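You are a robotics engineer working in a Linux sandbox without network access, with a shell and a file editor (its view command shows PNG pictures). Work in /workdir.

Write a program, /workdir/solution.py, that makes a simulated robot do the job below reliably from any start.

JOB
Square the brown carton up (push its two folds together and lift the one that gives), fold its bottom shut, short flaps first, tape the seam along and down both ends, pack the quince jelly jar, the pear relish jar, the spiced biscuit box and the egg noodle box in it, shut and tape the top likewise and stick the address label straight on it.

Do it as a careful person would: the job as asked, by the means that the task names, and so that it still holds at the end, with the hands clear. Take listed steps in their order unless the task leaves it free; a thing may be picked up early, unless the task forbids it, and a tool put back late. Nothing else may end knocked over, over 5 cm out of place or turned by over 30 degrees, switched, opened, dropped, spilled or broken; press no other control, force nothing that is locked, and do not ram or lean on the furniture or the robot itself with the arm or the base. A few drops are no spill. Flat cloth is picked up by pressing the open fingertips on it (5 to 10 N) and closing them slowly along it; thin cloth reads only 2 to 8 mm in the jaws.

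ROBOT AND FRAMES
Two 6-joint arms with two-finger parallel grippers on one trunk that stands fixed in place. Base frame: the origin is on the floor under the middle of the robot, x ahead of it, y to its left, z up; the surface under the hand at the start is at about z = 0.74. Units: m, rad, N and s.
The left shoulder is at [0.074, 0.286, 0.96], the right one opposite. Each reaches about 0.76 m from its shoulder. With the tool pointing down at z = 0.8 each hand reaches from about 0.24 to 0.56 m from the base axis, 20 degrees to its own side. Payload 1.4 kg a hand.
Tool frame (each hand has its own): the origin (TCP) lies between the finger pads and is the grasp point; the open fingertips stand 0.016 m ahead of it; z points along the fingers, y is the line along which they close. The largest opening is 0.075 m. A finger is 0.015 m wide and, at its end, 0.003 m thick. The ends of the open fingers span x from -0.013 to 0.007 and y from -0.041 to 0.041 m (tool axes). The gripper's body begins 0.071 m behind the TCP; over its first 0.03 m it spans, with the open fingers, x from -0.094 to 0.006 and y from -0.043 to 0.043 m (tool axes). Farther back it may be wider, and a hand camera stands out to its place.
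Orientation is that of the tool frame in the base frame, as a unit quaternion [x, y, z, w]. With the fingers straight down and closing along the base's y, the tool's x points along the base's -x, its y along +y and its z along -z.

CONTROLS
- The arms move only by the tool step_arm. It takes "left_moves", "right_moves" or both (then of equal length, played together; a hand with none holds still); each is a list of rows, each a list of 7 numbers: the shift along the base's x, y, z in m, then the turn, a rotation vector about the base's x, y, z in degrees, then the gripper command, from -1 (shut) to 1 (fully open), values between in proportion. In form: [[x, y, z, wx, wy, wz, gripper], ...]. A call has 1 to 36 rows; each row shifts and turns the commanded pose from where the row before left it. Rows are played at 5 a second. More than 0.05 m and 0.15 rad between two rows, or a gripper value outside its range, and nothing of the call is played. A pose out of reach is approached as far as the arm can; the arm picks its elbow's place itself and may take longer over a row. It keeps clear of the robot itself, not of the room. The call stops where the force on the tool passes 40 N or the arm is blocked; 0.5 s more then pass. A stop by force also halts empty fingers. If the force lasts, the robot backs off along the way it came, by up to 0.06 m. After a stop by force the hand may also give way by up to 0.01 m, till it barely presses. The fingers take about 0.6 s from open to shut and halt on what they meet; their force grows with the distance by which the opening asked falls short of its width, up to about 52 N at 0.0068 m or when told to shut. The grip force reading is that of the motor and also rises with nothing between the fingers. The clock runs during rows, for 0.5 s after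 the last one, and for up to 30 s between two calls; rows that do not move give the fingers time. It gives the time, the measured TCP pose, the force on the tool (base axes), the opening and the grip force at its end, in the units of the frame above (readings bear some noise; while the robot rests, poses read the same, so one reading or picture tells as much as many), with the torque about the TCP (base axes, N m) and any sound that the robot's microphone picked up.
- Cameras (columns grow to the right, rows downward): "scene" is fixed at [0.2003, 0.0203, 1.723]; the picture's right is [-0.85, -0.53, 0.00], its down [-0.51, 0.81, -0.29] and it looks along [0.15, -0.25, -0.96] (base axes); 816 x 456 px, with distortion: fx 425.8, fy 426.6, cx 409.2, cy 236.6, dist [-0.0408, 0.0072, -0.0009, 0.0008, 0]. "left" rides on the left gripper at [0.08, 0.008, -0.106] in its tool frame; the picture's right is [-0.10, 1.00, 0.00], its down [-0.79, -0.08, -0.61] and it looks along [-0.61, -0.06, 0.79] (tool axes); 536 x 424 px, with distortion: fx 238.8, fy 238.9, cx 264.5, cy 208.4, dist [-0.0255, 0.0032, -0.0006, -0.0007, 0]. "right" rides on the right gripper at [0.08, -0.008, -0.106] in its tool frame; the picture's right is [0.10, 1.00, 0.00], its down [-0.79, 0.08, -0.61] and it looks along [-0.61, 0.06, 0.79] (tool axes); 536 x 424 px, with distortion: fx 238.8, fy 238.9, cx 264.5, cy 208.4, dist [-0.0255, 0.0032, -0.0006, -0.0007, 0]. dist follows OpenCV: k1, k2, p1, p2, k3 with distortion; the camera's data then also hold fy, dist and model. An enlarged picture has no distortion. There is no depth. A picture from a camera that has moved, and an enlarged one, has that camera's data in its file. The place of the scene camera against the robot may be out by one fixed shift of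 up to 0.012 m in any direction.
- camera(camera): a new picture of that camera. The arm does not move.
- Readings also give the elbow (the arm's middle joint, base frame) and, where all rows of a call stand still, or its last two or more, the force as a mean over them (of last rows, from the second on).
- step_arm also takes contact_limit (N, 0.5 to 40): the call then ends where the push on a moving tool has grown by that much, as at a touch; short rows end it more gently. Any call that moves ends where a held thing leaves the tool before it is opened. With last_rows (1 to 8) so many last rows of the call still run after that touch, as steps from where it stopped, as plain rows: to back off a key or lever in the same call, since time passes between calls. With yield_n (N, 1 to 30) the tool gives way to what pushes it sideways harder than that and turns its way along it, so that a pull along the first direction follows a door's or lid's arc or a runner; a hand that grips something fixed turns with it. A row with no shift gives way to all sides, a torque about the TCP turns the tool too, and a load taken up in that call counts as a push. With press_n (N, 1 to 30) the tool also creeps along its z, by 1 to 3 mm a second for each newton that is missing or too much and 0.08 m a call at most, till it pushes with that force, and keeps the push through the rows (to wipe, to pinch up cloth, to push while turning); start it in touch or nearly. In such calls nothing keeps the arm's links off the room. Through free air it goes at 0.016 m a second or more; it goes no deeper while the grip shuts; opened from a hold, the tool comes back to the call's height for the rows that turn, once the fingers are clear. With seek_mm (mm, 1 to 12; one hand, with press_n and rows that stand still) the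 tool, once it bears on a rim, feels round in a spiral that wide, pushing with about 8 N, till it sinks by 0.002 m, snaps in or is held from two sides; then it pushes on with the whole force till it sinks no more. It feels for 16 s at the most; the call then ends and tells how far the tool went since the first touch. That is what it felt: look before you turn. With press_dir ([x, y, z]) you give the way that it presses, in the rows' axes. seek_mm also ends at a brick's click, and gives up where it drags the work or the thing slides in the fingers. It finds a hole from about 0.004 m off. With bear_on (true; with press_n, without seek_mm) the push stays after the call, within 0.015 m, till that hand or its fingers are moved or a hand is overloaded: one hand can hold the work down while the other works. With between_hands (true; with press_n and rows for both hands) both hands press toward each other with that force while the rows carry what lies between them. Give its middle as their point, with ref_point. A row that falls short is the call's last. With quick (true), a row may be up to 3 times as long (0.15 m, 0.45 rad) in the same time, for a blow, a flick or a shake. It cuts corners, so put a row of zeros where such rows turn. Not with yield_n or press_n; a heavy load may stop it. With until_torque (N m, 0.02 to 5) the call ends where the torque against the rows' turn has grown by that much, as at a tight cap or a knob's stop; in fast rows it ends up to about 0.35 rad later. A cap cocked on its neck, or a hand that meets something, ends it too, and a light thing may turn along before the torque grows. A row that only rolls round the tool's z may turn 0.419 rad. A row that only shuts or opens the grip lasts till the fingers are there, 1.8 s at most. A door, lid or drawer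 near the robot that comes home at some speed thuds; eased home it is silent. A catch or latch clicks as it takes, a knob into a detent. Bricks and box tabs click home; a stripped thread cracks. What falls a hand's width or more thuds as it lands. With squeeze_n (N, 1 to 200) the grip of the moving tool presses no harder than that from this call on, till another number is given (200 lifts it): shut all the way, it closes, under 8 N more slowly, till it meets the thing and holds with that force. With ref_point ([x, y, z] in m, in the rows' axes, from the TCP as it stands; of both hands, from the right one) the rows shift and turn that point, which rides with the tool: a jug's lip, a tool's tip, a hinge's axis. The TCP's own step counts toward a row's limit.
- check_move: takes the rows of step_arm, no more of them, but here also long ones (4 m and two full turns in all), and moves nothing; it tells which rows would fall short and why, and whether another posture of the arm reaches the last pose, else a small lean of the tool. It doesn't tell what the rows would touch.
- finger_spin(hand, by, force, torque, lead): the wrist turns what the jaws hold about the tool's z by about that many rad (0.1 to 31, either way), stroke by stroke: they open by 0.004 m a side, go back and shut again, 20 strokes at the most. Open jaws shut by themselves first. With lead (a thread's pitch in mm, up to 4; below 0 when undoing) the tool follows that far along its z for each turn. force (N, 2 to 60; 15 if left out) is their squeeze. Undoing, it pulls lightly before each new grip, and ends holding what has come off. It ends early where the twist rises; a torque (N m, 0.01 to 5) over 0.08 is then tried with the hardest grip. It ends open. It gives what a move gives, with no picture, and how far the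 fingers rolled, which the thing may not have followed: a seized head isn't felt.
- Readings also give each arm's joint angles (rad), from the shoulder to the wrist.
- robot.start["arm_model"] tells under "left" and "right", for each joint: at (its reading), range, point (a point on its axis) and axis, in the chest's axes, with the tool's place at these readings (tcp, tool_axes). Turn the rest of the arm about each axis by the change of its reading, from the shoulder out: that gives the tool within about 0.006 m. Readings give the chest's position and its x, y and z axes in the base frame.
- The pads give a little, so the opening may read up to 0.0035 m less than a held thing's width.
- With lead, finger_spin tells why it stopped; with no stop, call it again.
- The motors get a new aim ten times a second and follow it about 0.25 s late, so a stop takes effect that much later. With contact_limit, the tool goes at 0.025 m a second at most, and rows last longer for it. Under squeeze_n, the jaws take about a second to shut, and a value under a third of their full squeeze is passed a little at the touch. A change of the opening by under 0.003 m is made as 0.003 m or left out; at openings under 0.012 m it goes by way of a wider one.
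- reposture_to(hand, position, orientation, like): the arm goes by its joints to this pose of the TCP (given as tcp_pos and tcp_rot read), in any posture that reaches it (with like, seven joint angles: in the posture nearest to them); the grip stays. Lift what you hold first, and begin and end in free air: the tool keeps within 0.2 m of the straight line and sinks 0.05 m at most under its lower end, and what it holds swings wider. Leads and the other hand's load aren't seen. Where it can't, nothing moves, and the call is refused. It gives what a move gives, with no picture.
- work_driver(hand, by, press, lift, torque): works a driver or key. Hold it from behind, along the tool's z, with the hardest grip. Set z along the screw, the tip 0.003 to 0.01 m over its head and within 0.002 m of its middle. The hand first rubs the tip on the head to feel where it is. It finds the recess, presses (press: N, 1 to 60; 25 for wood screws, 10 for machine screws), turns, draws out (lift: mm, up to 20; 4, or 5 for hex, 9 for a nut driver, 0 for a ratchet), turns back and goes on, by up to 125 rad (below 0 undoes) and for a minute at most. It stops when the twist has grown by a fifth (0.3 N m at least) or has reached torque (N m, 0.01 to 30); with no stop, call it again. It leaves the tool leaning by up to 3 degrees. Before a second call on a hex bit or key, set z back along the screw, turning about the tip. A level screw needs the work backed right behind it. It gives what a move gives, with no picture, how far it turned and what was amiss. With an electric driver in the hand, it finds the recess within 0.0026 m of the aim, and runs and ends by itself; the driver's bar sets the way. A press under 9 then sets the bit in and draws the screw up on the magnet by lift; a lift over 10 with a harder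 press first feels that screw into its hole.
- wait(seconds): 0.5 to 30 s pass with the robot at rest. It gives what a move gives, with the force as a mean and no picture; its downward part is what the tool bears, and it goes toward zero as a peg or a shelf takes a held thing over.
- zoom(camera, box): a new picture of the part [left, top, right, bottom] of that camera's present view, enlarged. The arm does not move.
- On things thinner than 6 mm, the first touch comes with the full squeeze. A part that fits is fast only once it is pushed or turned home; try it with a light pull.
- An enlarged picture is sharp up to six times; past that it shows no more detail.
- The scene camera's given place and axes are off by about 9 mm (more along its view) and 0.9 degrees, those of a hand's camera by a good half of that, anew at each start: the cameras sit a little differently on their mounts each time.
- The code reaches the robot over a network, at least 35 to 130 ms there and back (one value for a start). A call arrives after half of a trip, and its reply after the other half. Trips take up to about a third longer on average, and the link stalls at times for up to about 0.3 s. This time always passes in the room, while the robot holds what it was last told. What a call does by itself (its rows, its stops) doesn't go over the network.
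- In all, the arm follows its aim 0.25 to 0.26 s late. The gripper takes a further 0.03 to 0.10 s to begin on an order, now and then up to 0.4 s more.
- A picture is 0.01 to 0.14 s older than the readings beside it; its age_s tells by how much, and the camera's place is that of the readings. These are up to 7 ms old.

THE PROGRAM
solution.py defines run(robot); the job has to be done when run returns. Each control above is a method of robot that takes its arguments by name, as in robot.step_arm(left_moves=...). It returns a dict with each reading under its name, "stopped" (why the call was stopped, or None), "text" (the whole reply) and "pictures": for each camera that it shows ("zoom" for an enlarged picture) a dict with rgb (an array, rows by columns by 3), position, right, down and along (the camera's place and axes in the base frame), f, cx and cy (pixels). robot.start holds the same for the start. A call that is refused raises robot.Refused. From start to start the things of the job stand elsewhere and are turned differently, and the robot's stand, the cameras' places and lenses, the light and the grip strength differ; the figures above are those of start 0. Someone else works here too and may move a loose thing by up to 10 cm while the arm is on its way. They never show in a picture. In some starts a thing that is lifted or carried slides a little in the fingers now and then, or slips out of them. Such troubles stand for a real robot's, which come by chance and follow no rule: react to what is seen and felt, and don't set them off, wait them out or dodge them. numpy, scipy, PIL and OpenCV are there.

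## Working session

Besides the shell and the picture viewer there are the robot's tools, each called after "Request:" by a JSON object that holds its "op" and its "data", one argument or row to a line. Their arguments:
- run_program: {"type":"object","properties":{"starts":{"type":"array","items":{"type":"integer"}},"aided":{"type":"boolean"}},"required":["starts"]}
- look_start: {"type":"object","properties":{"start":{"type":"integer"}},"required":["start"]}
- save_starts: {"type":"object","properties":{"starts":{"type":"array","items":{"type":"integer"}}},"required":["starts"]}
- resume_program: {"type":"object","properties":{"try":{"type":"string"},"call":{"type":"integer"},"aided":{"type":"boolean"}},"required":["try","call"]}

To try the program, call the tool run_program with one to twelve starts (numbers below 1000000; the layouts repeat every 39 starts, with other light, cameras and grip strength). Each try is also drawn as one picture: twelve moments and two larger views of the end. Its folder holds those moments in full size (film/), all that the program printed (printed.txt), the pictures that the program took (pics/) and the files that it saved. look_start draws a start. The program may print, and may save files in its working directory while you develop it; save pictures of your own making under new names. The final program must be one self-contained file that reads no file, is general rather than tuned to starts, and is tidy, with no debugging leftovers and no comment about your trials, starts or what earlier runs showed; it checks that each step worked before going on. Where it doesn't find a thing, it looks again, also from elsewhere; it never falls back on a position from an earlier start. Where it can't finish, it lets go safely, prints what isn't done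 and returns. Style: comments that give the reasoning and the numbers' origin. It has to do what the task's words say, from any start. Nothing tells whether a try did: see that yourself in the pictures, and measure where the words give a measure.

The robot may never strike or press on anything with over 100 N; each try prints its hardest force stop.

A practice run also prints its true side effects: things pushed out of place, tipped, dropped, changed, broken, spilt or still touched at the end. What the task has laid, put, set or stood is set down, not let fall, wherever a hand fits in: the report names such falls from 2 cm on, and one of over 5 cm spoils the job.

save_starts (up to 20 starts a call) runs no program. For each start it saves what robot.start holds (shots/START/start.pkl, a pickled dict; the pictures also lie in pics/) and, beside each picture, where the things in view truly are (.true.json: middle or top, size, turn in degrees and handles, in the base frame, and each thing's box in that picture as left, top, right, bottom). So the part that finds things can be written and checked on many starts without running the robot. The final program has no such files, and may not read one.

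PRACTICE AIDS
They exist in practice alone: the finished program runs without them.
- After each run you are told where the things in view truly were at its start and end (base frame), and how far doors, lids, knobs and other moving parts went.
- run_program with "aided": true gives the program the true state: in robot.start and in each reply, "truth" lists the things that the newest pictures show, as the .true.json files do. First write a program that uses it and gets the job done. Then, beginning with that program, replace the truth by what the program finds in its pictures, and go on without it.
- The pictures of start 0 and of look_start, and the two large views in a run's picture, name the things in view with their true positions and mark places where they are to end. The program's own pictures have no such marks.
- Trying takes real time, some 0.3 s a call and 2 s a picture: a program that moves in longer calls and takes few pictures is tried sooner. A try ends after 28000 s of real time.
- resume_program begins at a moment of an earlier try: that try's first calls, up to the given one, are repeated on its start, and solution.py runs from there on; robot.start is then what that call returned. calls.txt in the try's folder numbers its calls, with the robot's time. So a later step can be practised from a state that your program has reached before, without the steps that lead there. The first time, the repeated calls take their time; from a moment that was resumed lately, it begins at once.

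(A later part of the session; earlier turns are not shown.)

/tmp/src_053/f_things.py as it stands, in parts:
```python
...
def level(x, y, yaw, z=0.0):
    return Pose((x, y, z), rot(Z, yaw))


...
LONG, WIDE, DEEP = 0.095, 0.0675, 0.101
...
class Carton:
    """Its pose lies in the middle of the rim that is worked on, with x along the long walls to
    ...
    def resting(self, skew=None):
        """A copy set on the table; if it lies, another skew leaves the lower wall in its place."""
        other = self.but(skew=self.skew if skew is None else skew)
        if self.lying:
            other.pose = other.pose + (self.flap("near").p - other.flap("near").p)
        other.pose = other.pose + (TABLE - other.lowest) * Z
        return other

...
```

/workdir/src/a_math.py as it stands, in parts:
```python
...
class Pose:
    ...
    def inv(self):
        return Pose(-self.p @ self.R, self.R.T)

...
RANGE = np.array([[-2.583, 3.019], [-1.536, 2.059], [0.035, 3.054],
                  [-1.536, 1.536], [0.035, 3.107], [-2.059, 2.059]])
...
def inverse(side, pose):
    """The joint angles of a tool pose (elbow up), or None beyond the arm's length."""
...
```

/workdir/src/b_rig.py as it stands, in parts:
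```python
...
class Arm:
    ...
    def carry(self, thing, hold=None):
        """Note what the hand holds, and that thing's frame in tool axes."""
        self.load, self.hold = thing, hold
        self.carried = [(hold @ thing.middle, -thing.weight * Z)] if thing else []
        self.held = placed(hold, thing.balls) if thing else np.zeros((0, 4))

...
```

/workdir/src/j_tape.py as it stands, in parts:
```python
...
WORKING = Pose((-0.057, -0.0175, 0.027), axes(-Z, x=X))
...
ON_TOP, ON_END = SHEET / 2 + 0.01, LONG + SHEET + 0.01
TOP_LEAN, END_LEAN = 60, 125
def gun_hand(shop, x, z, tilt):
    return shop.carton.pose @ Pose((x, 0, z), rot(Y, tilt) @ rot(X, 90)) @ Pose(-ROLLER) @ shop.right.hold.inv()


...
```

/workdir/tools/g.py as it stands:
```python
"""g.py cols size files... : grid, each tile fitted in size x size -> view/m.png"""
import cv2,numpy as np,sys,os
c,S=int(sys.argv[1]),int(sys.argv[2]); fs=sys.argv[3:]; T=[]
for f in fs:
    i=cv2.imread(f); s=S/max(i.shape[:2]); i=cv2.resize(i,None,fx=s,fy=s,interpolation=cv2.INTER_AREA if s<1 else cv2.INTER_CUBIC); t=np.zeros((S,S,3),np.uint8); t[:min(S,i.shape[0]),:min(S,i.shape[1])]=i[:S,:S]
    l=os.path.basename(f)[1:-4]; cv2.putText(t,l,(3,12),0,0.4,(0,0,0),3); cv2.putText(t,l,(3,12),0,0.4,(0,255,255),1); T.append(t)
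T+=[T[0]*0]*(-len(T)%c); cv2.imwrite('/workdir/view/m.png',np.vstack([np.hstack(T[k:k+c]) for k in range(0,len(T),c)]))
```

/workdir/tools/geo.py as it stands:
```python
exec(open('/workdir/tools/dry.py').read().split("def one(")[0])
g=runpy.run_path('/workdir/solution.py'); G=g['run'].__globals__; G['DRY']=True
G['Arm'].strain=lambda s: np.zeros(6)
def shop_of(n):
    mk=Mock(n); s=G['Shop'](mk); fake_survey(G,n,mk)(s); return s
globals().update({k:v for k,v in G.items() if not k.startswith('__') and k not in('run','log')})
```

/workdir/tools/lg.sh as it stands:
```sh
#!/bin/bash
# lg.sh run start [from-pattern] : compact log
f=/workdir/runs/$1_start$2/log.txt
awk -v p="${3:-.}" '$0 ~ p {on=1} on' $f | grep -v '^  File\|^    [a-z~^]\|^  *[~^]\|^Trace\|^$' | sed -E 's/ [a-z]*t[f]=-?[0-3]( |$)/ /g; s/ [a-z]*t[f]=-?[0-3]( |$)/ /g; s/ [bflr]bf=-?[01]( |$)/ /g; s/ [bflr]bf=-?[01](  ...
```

View /workdir/view/m.png

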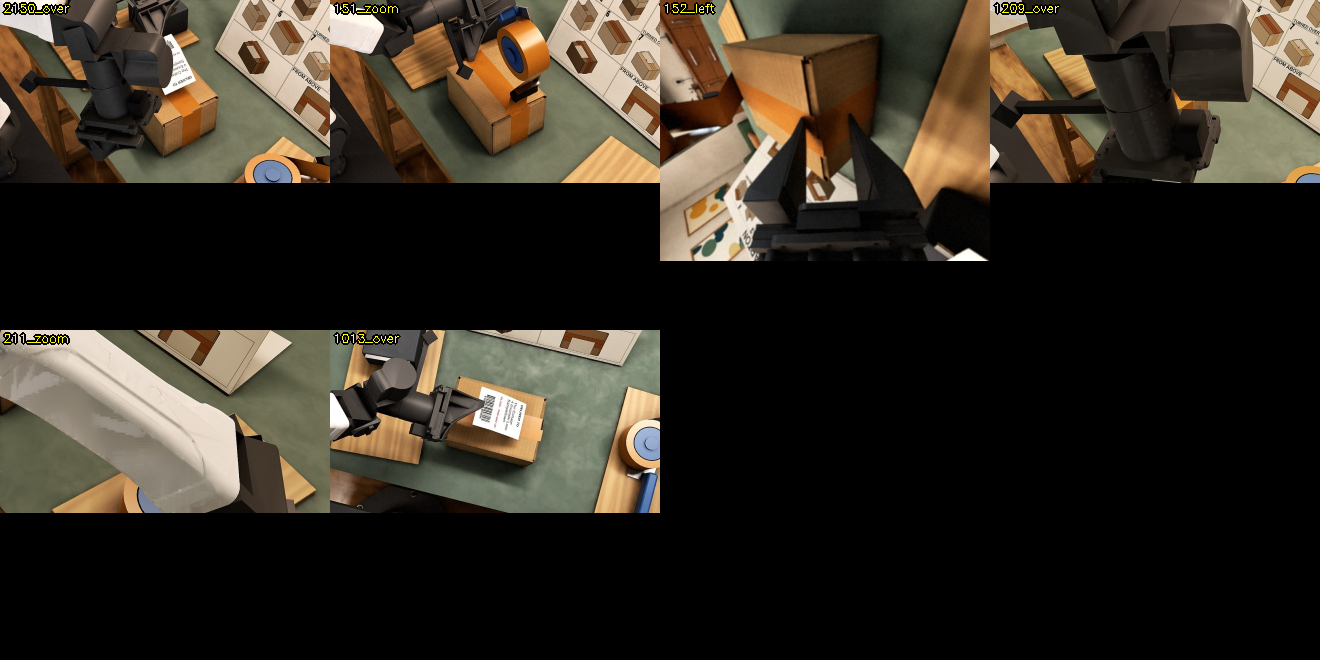

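```bash
cd /workdir; f() { W=260 tools/lg.sh 054 $1 | grep -B$3 -A$4 -m1 -E "$2" | sed -E 's/ [bflr][bt]f=(9[01]|89)//g; s/Traceback.*\| +raise/raise/; s/ lw=[0-9]+//; s/tilt=90//' | cut -c1-230; echo; }; echo 40; W=400 tools/lg.sh 054 40 | grep -E "quarter_turn:2239|== ck t" | tail -7 | cut -c1-130; grep -m1 -B12 "cannot reach" runs/054_start40/log.txt | grep -v "^ " | tail -5 | cut -c1-420; echo 44; f 44 "blocked" 6 2;  f 44 "force on the tool" 3 1; echo 54; f 54 "SHORT" 3 0;  f 67 "SHORT" 2 0
```

```text
40
[345 568s] SEE q=0.44 n=3 3s d=[9. 7.] p=[0.419 -0.133 0.91 ] yaw=-179.9 skew=1.0 folds=[90, 90, 90, 90] | C=[0.423, -0.064, 0.859
[345 568s] == ck turn_endwise
[359 594s] SEE q=0.45 n=3 2s d=[4. 1.] p=[0.422 -0.133 0.91 ] yaw=91.3 skew=1.0 folds=[90, 90, 90, 90] | C=[0.494, -0.134, 0.859] 
[359 594s] == ck turn_round
[416 666s] == ck tape_end
[923 1430s] == ck tape_seam
[1175 1820s] == ck tape_end
[923 1430s] SEE q=0.60 n=2 1s d=[-2.  0.] p=[ 0.419 -0.118  0.843] yaw=-94.3 skew=-0.6 folds=[90, 90, 91, 91] |  C=[0.352, -0.115, 0.792] yaw=86 tilt=90 bbf=90 btf=90 bw=91 fbf=90 ftf=90 ltf=90 rtf=90 rw=89 <check_flat:1939>
[923 1430s] == ck tape_seam
[924 1433s] choose l 1.34 #9/24 az=-94 tilt=45 x=[-1.   0.1  0. ] 0.0s  <brace:2154>
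[927 1436s] SEE q=0.52 n=2 0s d=[-0. -0.] p=[ 0.419 -0.119  0.843] yaw=-94.1 skew=-0.6 folds=[90, 90, 90, 90] |  C=[0.352, -0.115, 0.792] yaw=86 tilt=90 bbf=90 btf=90 bw=91 fbf=90 ftf=90 ltf=90 rtf=90 rw=89 <carton_moved:1498>
[933 1443s] TROUBLE ^^^^^^^^^^^^^^^^^^^^^^ |   File "solution.py", line 1323, in go |     end = arm.solve(goal) if isinstance(goal, Pose) else goal |           ~~~~~~~~~^^^^^^ |   File "solution.py", line 252, in solve |     raise Trouble(f"the {self.name} hand cannot reach {np.round(pose.p, 2)}") | sol.Trouble: the right hand cannot reach [ 0.4  -0.38  0.94] | 
44
[347 545s] ROLL [0.108 -0.008 125. -2. 0. ] [0.103 0. -0.005] [0.4 -3.2 1.9]
[349 550s] ROLL [0.089 0.026 60. 0. 0. ] [0.088 0.004 0.031] [0.2 -0.1 -1.5]
[351 550s] SEE q=0.60 n=2 0s d=[4. 4.] p=[0.426 -0.136 0.91 ] yaw=-85.5 skew=2.1 folds=[90, 90, 90, 90] | C=[0.374, -0.132, 0.859] yaw=-84  <tape_end:2182>
[352 554s] SOUND rip, rip <roll:2099 tape_end:2183>
[352 554s] ROLL [0.05 0.012 60. 0. -7. ] [0.052 -0.001 0.009] [0.4 0.3 -8.4]
[353 556s] ROLL [0.05 0.032 60. 0. 0. ] [0.047 0.006 0.036] [0.6 0.1 -2.5]
[354 558s] STOP stopped in row 7 (right hand): the arm was blocked; the commanded pose is now the measured one <cut:2117 tape_end:2185>
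[354 558s] SOUND snap <cut:2117 tape_end:2185>
[354 558s] TROUBLE None if grip is None else {arm: grip}, **options) | ^^^^^^^^^^^^^^^^^^^^^^^^^^^^^^^^^^^^^^^^^^^^^^^^^ | File "solution.py", line 349, in play | raise Stopped(reply["stopped"] or "a pose was out of reach") | sol.

[490 761s] SEE q=0.44 n=3 1s d=[-26. 14.] p=[0.471 -0.165 0.91 ] yaw=176.0 skew=2.3 folds=[87, 91, 91, 94] | C=[0.488, -0.086, 0.859] yaw=178  <carton_moved:1498>
[490 761s] choose r 1.05 #349/720 az=58 tilt=8 x=[0.5 -0.9 -0.1] 0.3s <choose_both:2198>
[490 761s] choose l 1.27 #196/540 az=-32 tilt=60 x=[-0.1 0.7 -0.8] 0.2s <choose_both:2200>
[491 764s] STOP stopped in row 2 (right hand): the force on the tool passed its limit at 40 N (the readings are from after the stop); the commanded pose is now the me <go:1332 go_both:1339>
[491 764s] TROUBLE ^^^^^^^^^^^^^^^^^^^^^^^^^^^^^^^^^^^^^^^^^^^^^^^^^^ | File "solution.py", line 349, in play | raise Stopped(reply["stopped"] or "a pose was out of reach") | sol.Stopped: stopped in row 2 (right hand): the force o

54
[970 1512s] FIND a jar q=0.39 [0.358 0.021 0. ] moved [4. -4. 0.] <find_goods:2452>
[970 1512s] == ck find_goods
[970 1512s] direct a jar 1.19
[971 1518s] SHORT right hand out of reach, approached as far as the arm can: row 22 (row 22: the arm would meet the other arm; short by 0.011 m and 0.052 rad) right joints allow a turn about the tool's z of: [3.491, 0.0] chest pos

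[584 963s] == ck find_goods
[584 963s] direct a jar 1.15
[586 974s] SHORT right hand out of reach, approached as far as the arm can: row 4 (row 4: the arm would meet the other arm; short by 0.006 m and 0.07 rad) right joints allow a turn about the tool's z of: [3.84, -0.349] chest posit
```

```bash
cd /workdir; f() { W=400 tools/lg.sh 054 $1 | grep -B$3 -A$4 -m1 -E "$2" | sed -E 's/ [bflr][bt]f=(9[01]|89)//g; s/Traceback.*\| +raise/raise/; s/ lw=[0-9]+//; s/tilt=90//; s/right joints allow.*</</; s/TROUBLE.*sol\./TROUBLE /' | cut -c1-220; echo; }; f 54 "SHORT" 7 0;  f 67 "SHORT" 6 0; echo 54; f 54 "left hand\): the arm was blocked" 4 3;  f 54 "does not hold" 4 3; W=400 tools/lg.sh 054 44 | grep -A14 "^\[354 558s\] TROU" | grep -v "choose\|FIND" | sed -E 's/ [bflr][bt]f=(9[01]|89)//g; s/TROUBLE.*sol\./TROUBLE /' | cut -c1-170 | head -8
```

```text
[958 1507s] choose l 1.40 #28/60 az=-36 tilt=30 x=[-0.7 0.5 -0.5] 0.0s <face:1368>
[962 1512s] FIND the biscuit box q=0.53 [0.442 0.02 87.029] moved [2. -7. -2.] <find_goods:2452>
[965 1512s] FIND the noodle box q=0.65 [0.437 -0.089 90.122] moved [4. -1. 1.] <find_goods:2452>
[968 1512s] FIND a jar q=0.55 [0.354 -0.076 0. ] moved [4. -3. 0.] <find_goods:2452>
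[970 1512s] FIND a jar q=0.39 [0.358 0.021 0. ] moved [4. -4. 0.] <find_goods:2452>
[970 1512s] == ck find_goods
[970 1512s] direct a jar 1.19
[971 1518s] SHORT right hand out of reach, approached as far as the arm can: row 22 (row 22: the arm would meet the other arm; short by 0.011 m and 0.052 rad) <go:1332 pick_up:1981>

[576 963s] FIND the biscuit box q=0.60 [0.444 0.119 83.377] moved [3. -5. 2.] <find_goods:2452>
[579 963s] FIND the noodle box q=0.50 [0.434 0.012 83.04 ] moved [5. -3. 1.] <find_goods:2452>
[582 963s] FIND a jar q=0.49 [0.351 0.033 0. ] moved [3. -5. 0.] <find_goods:2452>
[584 963s] FIND a jar q=0.47 [0.36 0.131 0. ] moved [1. -0. 0.] <find_goods:2452>
[584 963s] == ck find_goods
[584 963s] direct a jar 1.15
[586 974s] SHORT right hand out of reach, approached as far as the arm can: row 4 (row 4: the arm would meet the other arm; short by 0.006 m and 0.07 rad) <go:1332 pick_up:1981>

54
[1237 1910s] NOTE part l: F=[-1. 1.9 -3.8] err=[-0. -1. -2.] w=0.0030 r: F=[0.9 -0. -9.2] err=[-4. -1. -1.] w=0.0000 C=[0.362, -0.278, 0.792] yaw=87  btf=37
[1239 1913s] NOTE folded l: F=[1.2 -1.9 -3.9] err=[-1. 1. -1.] w=0.0030 r: F=[0.8 -0.2 -9.2] err=[-4. 0. -1.] w=0.0000 C=[0.361, -0.278, 0.792] yaw=88  btf=76
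[1245 1918s] SEE q=0.54 n=3 0s d=[-1. 0.] p=[0.418 -0.282 0.843] yaw=-92.1 skew=-2.8 folds=[94, 94, 90, 39] | C=[0.361, -0.278, 0.792] yaw=88  btf=37 <fold_shut:1929>
[1245 1918s] choose l 1.31 #1/4 az=-92 tilt=55 x=[0. 0.6 -0.8] 0.0s <hold_longs:1954>
[1251 1930s] STOP stopped in row 9 (left hand): the arm was blocked (hand on something outside); the commanded pose is now the measured one <hold_longs:1959 fold_shut:1930>
[1251 1930s] TROUBLE Stopped: stopped in row 9 (left hand): the arm was blocked (hand on something outside); the commanded pose is now the measured one | 
[1252 1930s] NOTE trouble l: F=[-0. 0. 0.] err=[0. 0. 0.] w=0.0381 r: F=[0. -0. -0.] err=[0. 0. 0.] w=0.0000 C=[0.361, -0.278, 0.792] yaw=88  btf=58 ftf=88
[1256 1936s] AIM left [0.9 -1. 0.8 -2.6 0.1 0.4] time_s: 1935.7 left_tcp_pos: [0.4491, -0.2391, 0.9188] left_tcp_rot: [0.64, 0.575, -0.318, 0.398] le

[1313 2037s] SOUND snap <cut:2117 tape_seam:2135>
[1315 2043s] NOTE seam l: F=[0.2 0. -0.4] err=[-1. -0. 1.] w=0.0378 r: F=[0.6 0.1 -0.9] err=[-0. 0. 7.] w=0.0219 C=[0.361, -0.278, 0.792] yaw=88 
[1315 2043s] choose l 1.40 #31/60 az=-56 tilt=45 x=[-0.4 0.6 -0.7] 0.0s <face:1368>
[1318 2049s] SEE q=0.40 n=2 2s d=[-4. 5.] p=[0.415 -0.279 0.843] yaw=-93.0 skew=-2.3 folds=[90, 90, 48, 93] | C=[0.361, -0.278, 0.792] yaw=88  <check_flat:1939>
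[1318 2049s] TROUBLE Trouble: the tape does not hold the long flaps flat | 
[1319 2049s] NOTE trouble l: F=[0.9 -0.8 -1.2] err=[-2. 0. 4.] w=0.0378 r: F=[0.7 0. -0.9] err=[-0. 1. 7.] w=0.0219 C=[0.361, -0.278, 0.792] yaw=88 
[1327 2069s] NOTE down l: F=[0.5 0.1 -1.7] err=[-1. 2. 2.] w=0.0516 r: F=[0.3 0.3 -0.2] err=[1. -4. -1.] w=0.0219 C=[0.361, -0.278, 0.792] yaw=88 
[1332 2077s] SEE q=0.51 n=2 1s d=[2. -6.] p=[0.417 -0.284 0.843] yaw=-92.4 skew=-2.3 folds=[92, 93, 90, 91] | C=[0.361, -0.278, 0.792] yaw=88  <take_stock:2678>

[354 558s] TROUBLE Stopped: stopped in row 7 (right hand): the arm was blocked; the commanded pose is now the measured one | 
[355 558s] NOTE trouble l: F=[-0. 0. -0.] err=[0. 0. 0.] w=0.0401 r: F=[0. -0. -0.] err=[0. 0. 0.] w=0.0218 C=[0.374, -0.132, 0.859] yaw=-84 tilt=90 lw=87
[358 563s] AIM left [0.3 -0.7 0.8 -2.6 -0.3 1.5] time_s: 562.6 left_tcp_pos: [0.427, -0.0009, 0.9378] left_tcp_rot: [-0.04, 0.923, -0.382, 0.014] lef
[360 568s] AIM right [-0. -0. -0.6 2.9 0.7 0.1] time_s: 568.4 left_tcp_pos: [0.1962, 0.4967, 1.0388] left_tcp_rot: [-0.459, 0.878, 0.064, 0.123] lef
[367 581s] NOTE down l: F=[-0.1 -0.3 1.4] err=[-1. -1. -1.] w=0.0545 r: F=[-0.3 0.3 1.7] err=[-0. -1. -2.] w=0.0218 C=[0.374, -0.132, 0.859] yaw=-84 tilt=90
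[371 588s] SEE q=0.58 n=1 0s d=[0. -1.] p=[0.426 -0.137 0.91 ] yaw=-85.6 skew=2.6 folds=[90, 90, 86, 89] | C=[0.374, -0.132, 0.859] yaw=-84 tilt=90 <take_stock:2678>
[374 593s] SEE q=0.59 n=2 0s d=[0. 0.] p=[0.426 -0.137 0.91 ] yaw=-85.7 skew=2.3 folds=[87, 91, 91, 94] | C=[0.374, -0.132, 0.859] yaw=-84 tilt=90 lw=87 <take_stock:2681>
```

```bash
cd /workdir; export OMP_NUM_THREADS=1; cat > /tmp/t1.py <<'E'
exec(open('/workdir/tools/geo.py').read())
s=shop_of(1); R=s.right
R.carry(s.gun, WORKING.inv())
def st(): 
    return {'wall':[(ON_END+0.015,-0.048,END_LEAN),(ON_END-0.01,-0.048,END_LEAN),(ON_END,-0.008,END_LEAN)],'wait':[(ON_END+0.04,0.03,END_LEAN)],
     'top':[(LONG,ON_TOP+0.02,60),(0.04,ON_TOP,60),(-0.089,ON_TOP,45)],'cut1':[(-0.089,0.08,45),(0.031,0.11,45)],'cut2':[(0.05,0.08,60),(0.17,0.11,60)]}
for fl in (False,True):
  for x in (0.42,0.44):
    for y in (-0.12,-0.15,-0.18,-0.22,-0.26,-0.29):
        out=''
        for k,v in st().items():
            w=[]
            for yaw in (-95,-90,-85):
                s.carton=Carton(level(x,y,yaw),0,fl).resting()
                for a in v:
                    q=inverse(1,gun_hand(s,*a))
                    if q is None: w.append((-9,0)); continue
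                    lo=RANGE[:,0].copy(); lo[2]=0.42
                    m=np.minimum(q-lo,RANGE[:,1]-q); w.append((m.min(),m.argmin()+1,yaw))
            m=min(w); out+=f' {k} {m[0]:.2f}(J{m[1]},{m[2]})'
        print(fl,x,y,out)
E
python3 /tmp/t1.py; grep -h HELD runs/054_start40/log.txt | cut -c1-110 | head -8
```

```text
False 0.42 -0.12  wall 0.15(J3,-95) wait 0.45(J3,-95) top 0.35(J5,-95) cut1 0.35(J5,-95) cut2 0.58(J5,-95)
False 0.42 -0.15  wall 0.19(J3,-95) wait 0.50(J3,-95) top 0.37(J5,-95) cut1 0.37(J5,-95) cut2 0.65(J5,-95)
False 0.42 -0.18  wall 0.25(J3,-95) wait 0.56(J3,-95) top 0.41(J5,-95) cut1 0.41(J5,-95) cut2 0.73(J5,-95)
False 0.42 -0.22  wall 0.34(J3,-95) wait 0.61(J5,-85) top 0.46(J5,-95) cut1 0.46(J5,-95) cut2 0.85(J3,-85)
False 0.42 -0.26  wall 0.45(J3,-95) wait 0.54(J5,-85) top 0.52(J5,-95) cut1 0.52(J5,-95) cut2 0.82(J3,-85)
False 0.42 -0.29  wall 0.49(J4,-95) wait 0.49(J5,-85) top 0.53(J3,-85) cut1 0.57(J5,-95) cut2 0.80(J3,-85)
False 0.44 -0.12  wall 0.21(J3,-95) wait 0.49(J3,-95) top 0.38(J5,-95) cut1 0.38(J5,-95) cut2 0.63(J5,-95)
False 0.44 -0.15  wall 0.25(J3,-95) wait 0.54(J3,-95) top 0.41(J5,-95) cut1 0.41(J5,-95) cut2 0.70(J5,-95)
False 0.44 -0.18  wall 0.31(J3,-95) wait 0.60(J3,-95) top 0.45(J5,-95) cut1 0.45(J5,-95) cut2 0.77(J5,-95)
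False 0.44 -0.22  wall 0.40(J3,-95) wait 0.65(J5,-85) top 0.50(J5,-95) cut1 0.50(J5,-95) cut2 0.89(J3,-85)
False 0.44 -0.26  wall 0.49(J4,-95) wait 0.58(J5,-85) top 0.56(J5,-95) cut1 0.56(J5,-95) cut2 0.86(J3,-85)
False 0.44 -0.29  wall 0.50(J4,-95) wait 0.53(J5,-85) top 0.58(J3,-85) cut1 0.62(J5,-95) cut2 0.84(J3,-85)
True 0.42 -0.12  wall -0.06(J4,-95) wait 0.25(J3,-95) top 0.35(J5,-95) cut1 0.35(J5,-95) cut2 0.58(J5,-95)
True 0.42 -0.15  wall -0.04(J4,-95) wait 0.31(J3,-95) top 0.37(J5,-95) cut1 0.37(J5,-95) cut2 0.65(J5,-95)
True 0.42 -0.18  wall -0.01(J4,-95) wait 0.38(J3,-95) top 0.41(J5,-95) cut1 0.41(J5,-95) cut2 0.65(J3,-85)
True 0.42 -0.22  wall 0.04(J4,-95) wait 0.49(J3,-95) top 0.38(J3,-85) cut1 0.46(J5,-95) cut2 0.59(J3,-85)
True 0.42 -0.26  wall 0.10(J4,-95) wait 0.54(J5,-85) top 0.33(J3,-85) cut1 0.52(J5,-95) cut2 0.55(J3,-85)
True 0.42 -0.29  wall 0.15(J4,-95) wait 0.49(J5,-85) top 0.30(J3,-85) cut1 0.57(J5,-95) cut2 0.54(J3,-85)
True 0.44 -0.12  wall -0.03(J4,-95) wait 0.30(J3,-95) top 0.38(J5,-95) cut1 0.38(J5,-95) cut2 0.63(J5,-95)
True 0.44 -0.15  wall -0.01(J4,-95) wait 0.36(J3,-95) top 0.41(J5,-95) cut1 0.41(J5,-95) cut2 0.70(J5,-95)
True 0.44 -0.18  wall 0.02(J4,-95) wait 0.43(J3,-95) top 0.45(J5,-95) cut1 0.45(J5,-95) cut2 0.69(J3,-85)
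True 0.44 -0.22  wall 0.07(J4,-95) wait 0.54(J3,-95) top 0.43(J3,-85) cut1 0.50(J5,-95) cut2 0.64(J3,-85)
True 0.44 -0.26  wall 0.13(J4,-95) wait 0.57(J4,-95) top 0.38(J3,-85) cut1 0.56(J5,-95) cut2 0.60(J3,-85)
True 0.44 -0.29  wall 0.17(J4,-95) wait 0.53(J5,-85) top 0.36(J3,-85) cut1 0.62(J5,-95) cut2 0.58(J3,-85)
[267 441s] HELD q=0.42 n=3 slid=[-1.1  1.2  0.3] +-[1.  0.7 0.5] w=0.0217 F=[ 1.7 -0.2 -1.2] <_held:2855>
[298 490s] HELD q=0.34 n=3 slid=[-1.5  1.2 -1.3] +-[1.1 0.6 0.5] w=0.0217 F=[-0.5 -0.2 -0.6] <_held:2855>
[391 637s] HELD q=0.33 n=3 slid=[-0.1  2.4 -1. ] +-[1.1 0.7 0.5] w=0.0217 F=[ 2.6  0.4 -2. ] <_held:2855>
[532 843s] HELD q=0.70 n=1 slid=[-0.2 -0.2 -1.5] +-[1.4 2.3 1.8] w=0.0496 F=[0.1 0.  0.4] <_held:2855>
[591 933s] HELD q=0.89 n=1 slid=[3.1 2.9 0.6] +-[1.4 2.  1.6] w=0.0583 F=[-0.1 -0.   0.4] <_held:2855>
[651 1019s] HELD q=0.51 n=1 slid=[-6.2  3.3  4.1] +-[1.6 2.5 2.2] w=0.0493 F=[-0.6 -0.3  1.3] <_held:2855>
[708 1099s] HELD q=0.83 n=1 slid=[-0.2  0.6  0.4] +-[1.5 2.  1.8] w=0.0464 F=[ 0.1  0.  -0. ] <_held:2855>
[905 1396s] HELD q=0.41 n=3 slid=[ 2.3 -0.5 -0.2] +-[1.  0.7 0.4] w=0.0217 F=[ 2.6  0.  -3.4] <_held:2855>
```

```bash
cd /workdir; export OMP_NUM_THREADS=1; cat > /tmp/t1.py <<'E'
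exec(open('/workdir/tools/geo.py').read())
s=shop_of(1); R=s.right
R.carry(s.gun, WORKING.inv())
for x,y,yaw in ((0.42,-0.12,-95),(0.42,-0.12,-90),(0.42,-0.12,-80),(0.42,-0.18,-90),(0.45,-0.12,-90),(0.45,-0.18,-90)):
    out=''
    for L in (105,115,125,135,145):
        s.carton=Carton(level(x,y,yaw),0,True).resting()
        q=inverse(1,gun_hand(s,ON_END,-0.048,L)); lo=RANGE[:,0].copy(); lo[2]=0.42
        m=np.minimum(q-lo,RANGE[:,1]-q); out+=f' {L}: {m.min():.2f}(J{m.argmin()+1})'
    print(x,y,yaw,out)
E
python3 /tmp/t1.py
```

```text
0.42 -0.12 -95  105: 0.08(J3) 115: 0.05(J3) 125: -0.05(J4) 135: -0.33(J4) 145: -0.53(J4)
0.42 -0.12 -90  105: 0.14(J3) 115: 0.13(J3) 125: -0.01(J4) 135: -0.21(J4) 145: -0.37(J4)
0.42 -0.12 -80  105: 0.29(J3) 115: 0.24(J4) 125: 0.10(J4) 135: -0.02(J4) 145: -0.13(J4)
0.42 -0.18 -90  105: 0.20(J3) 115: 0.22(J4) 125: 0.06(J4) 135: -0.09(J4) 145: -0.21(J4)
0.45 -0.12 -90  105: 0.25(J3) 115: 0.22(J4) 125: 0.05(J4) 135: -0.12(J4) 145: -0.27(J4)
0.45 -0.18 -90  105: 0.30(J3) 115: 0.24(J4) 125: 0.10(J4) 135: -0.02(J4) 145: -0.13(J4)
```

```bash
cd /workdir; ls runs/054_start72 | grep -v "^k\|^ck"; grep -rhoE "(END_LEAN|TOP_LEAN)[^#]*= *[0-9].*" --include=*.py . /tmp/src_0* 2>/dev/null | sort | uniq -c; grep -rhE "ROLL" runs/0[2-4]*/log.txt runs/0[2-4]*/printed.txt 2>/dev/null | grep -oE "ROLL \[[^]]*\]" | awk '{gsub(/[\[\]]/," "); print $4}' | sort | uniq -c | sort -rn | head; ls exp
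```

```text
calls.txt
film
film.png
log.txt
pics
printed.txt
solution.py
     27 TOP_LEAN, END_LEAN = 60, 125
     28 125.
     17 60.
     10 45.
car0.py
e1.py
e10.py
e11.py
e12.py
e13.py
e14.py
e15.py
e16.py
e17.py
e18.py
e19.py
e2.py
e20.py
e21.py
e22.py
e23.py
e24.py
e25.py
e26.py
e27.py
e3.py
e4.py
e5.py
e6.py
e7.py
e8.py
e9.py
flap0.py
flap1.py
gun0.py
lab1.py
lay1.py
p1.py
s1.py
tape0.py
turn0.py
```

```bash
cd /workdir; ls runs/054_start72/film | head -20; cat runs/054_start72/printed.txt | tail -5; python3 tools/g.py 3 440 runs/054_start72/k*_end.jpg runs/054_start72/k*_stuck.jpg runs/054_start72/k*_stood.jpg 2>&1 | tail -1
```

```text
00_0s.png
01_38s.png
02_113s.png
03_184s.png
04_259s.png
05_399s.png
06_550s.png
07_843s.png
08_986s.png
09_1157s.png
10_1422s.png
11_1589s.png
fold_shut: the short flaps are not flat
The job is done.
call 1063 t=1589
```

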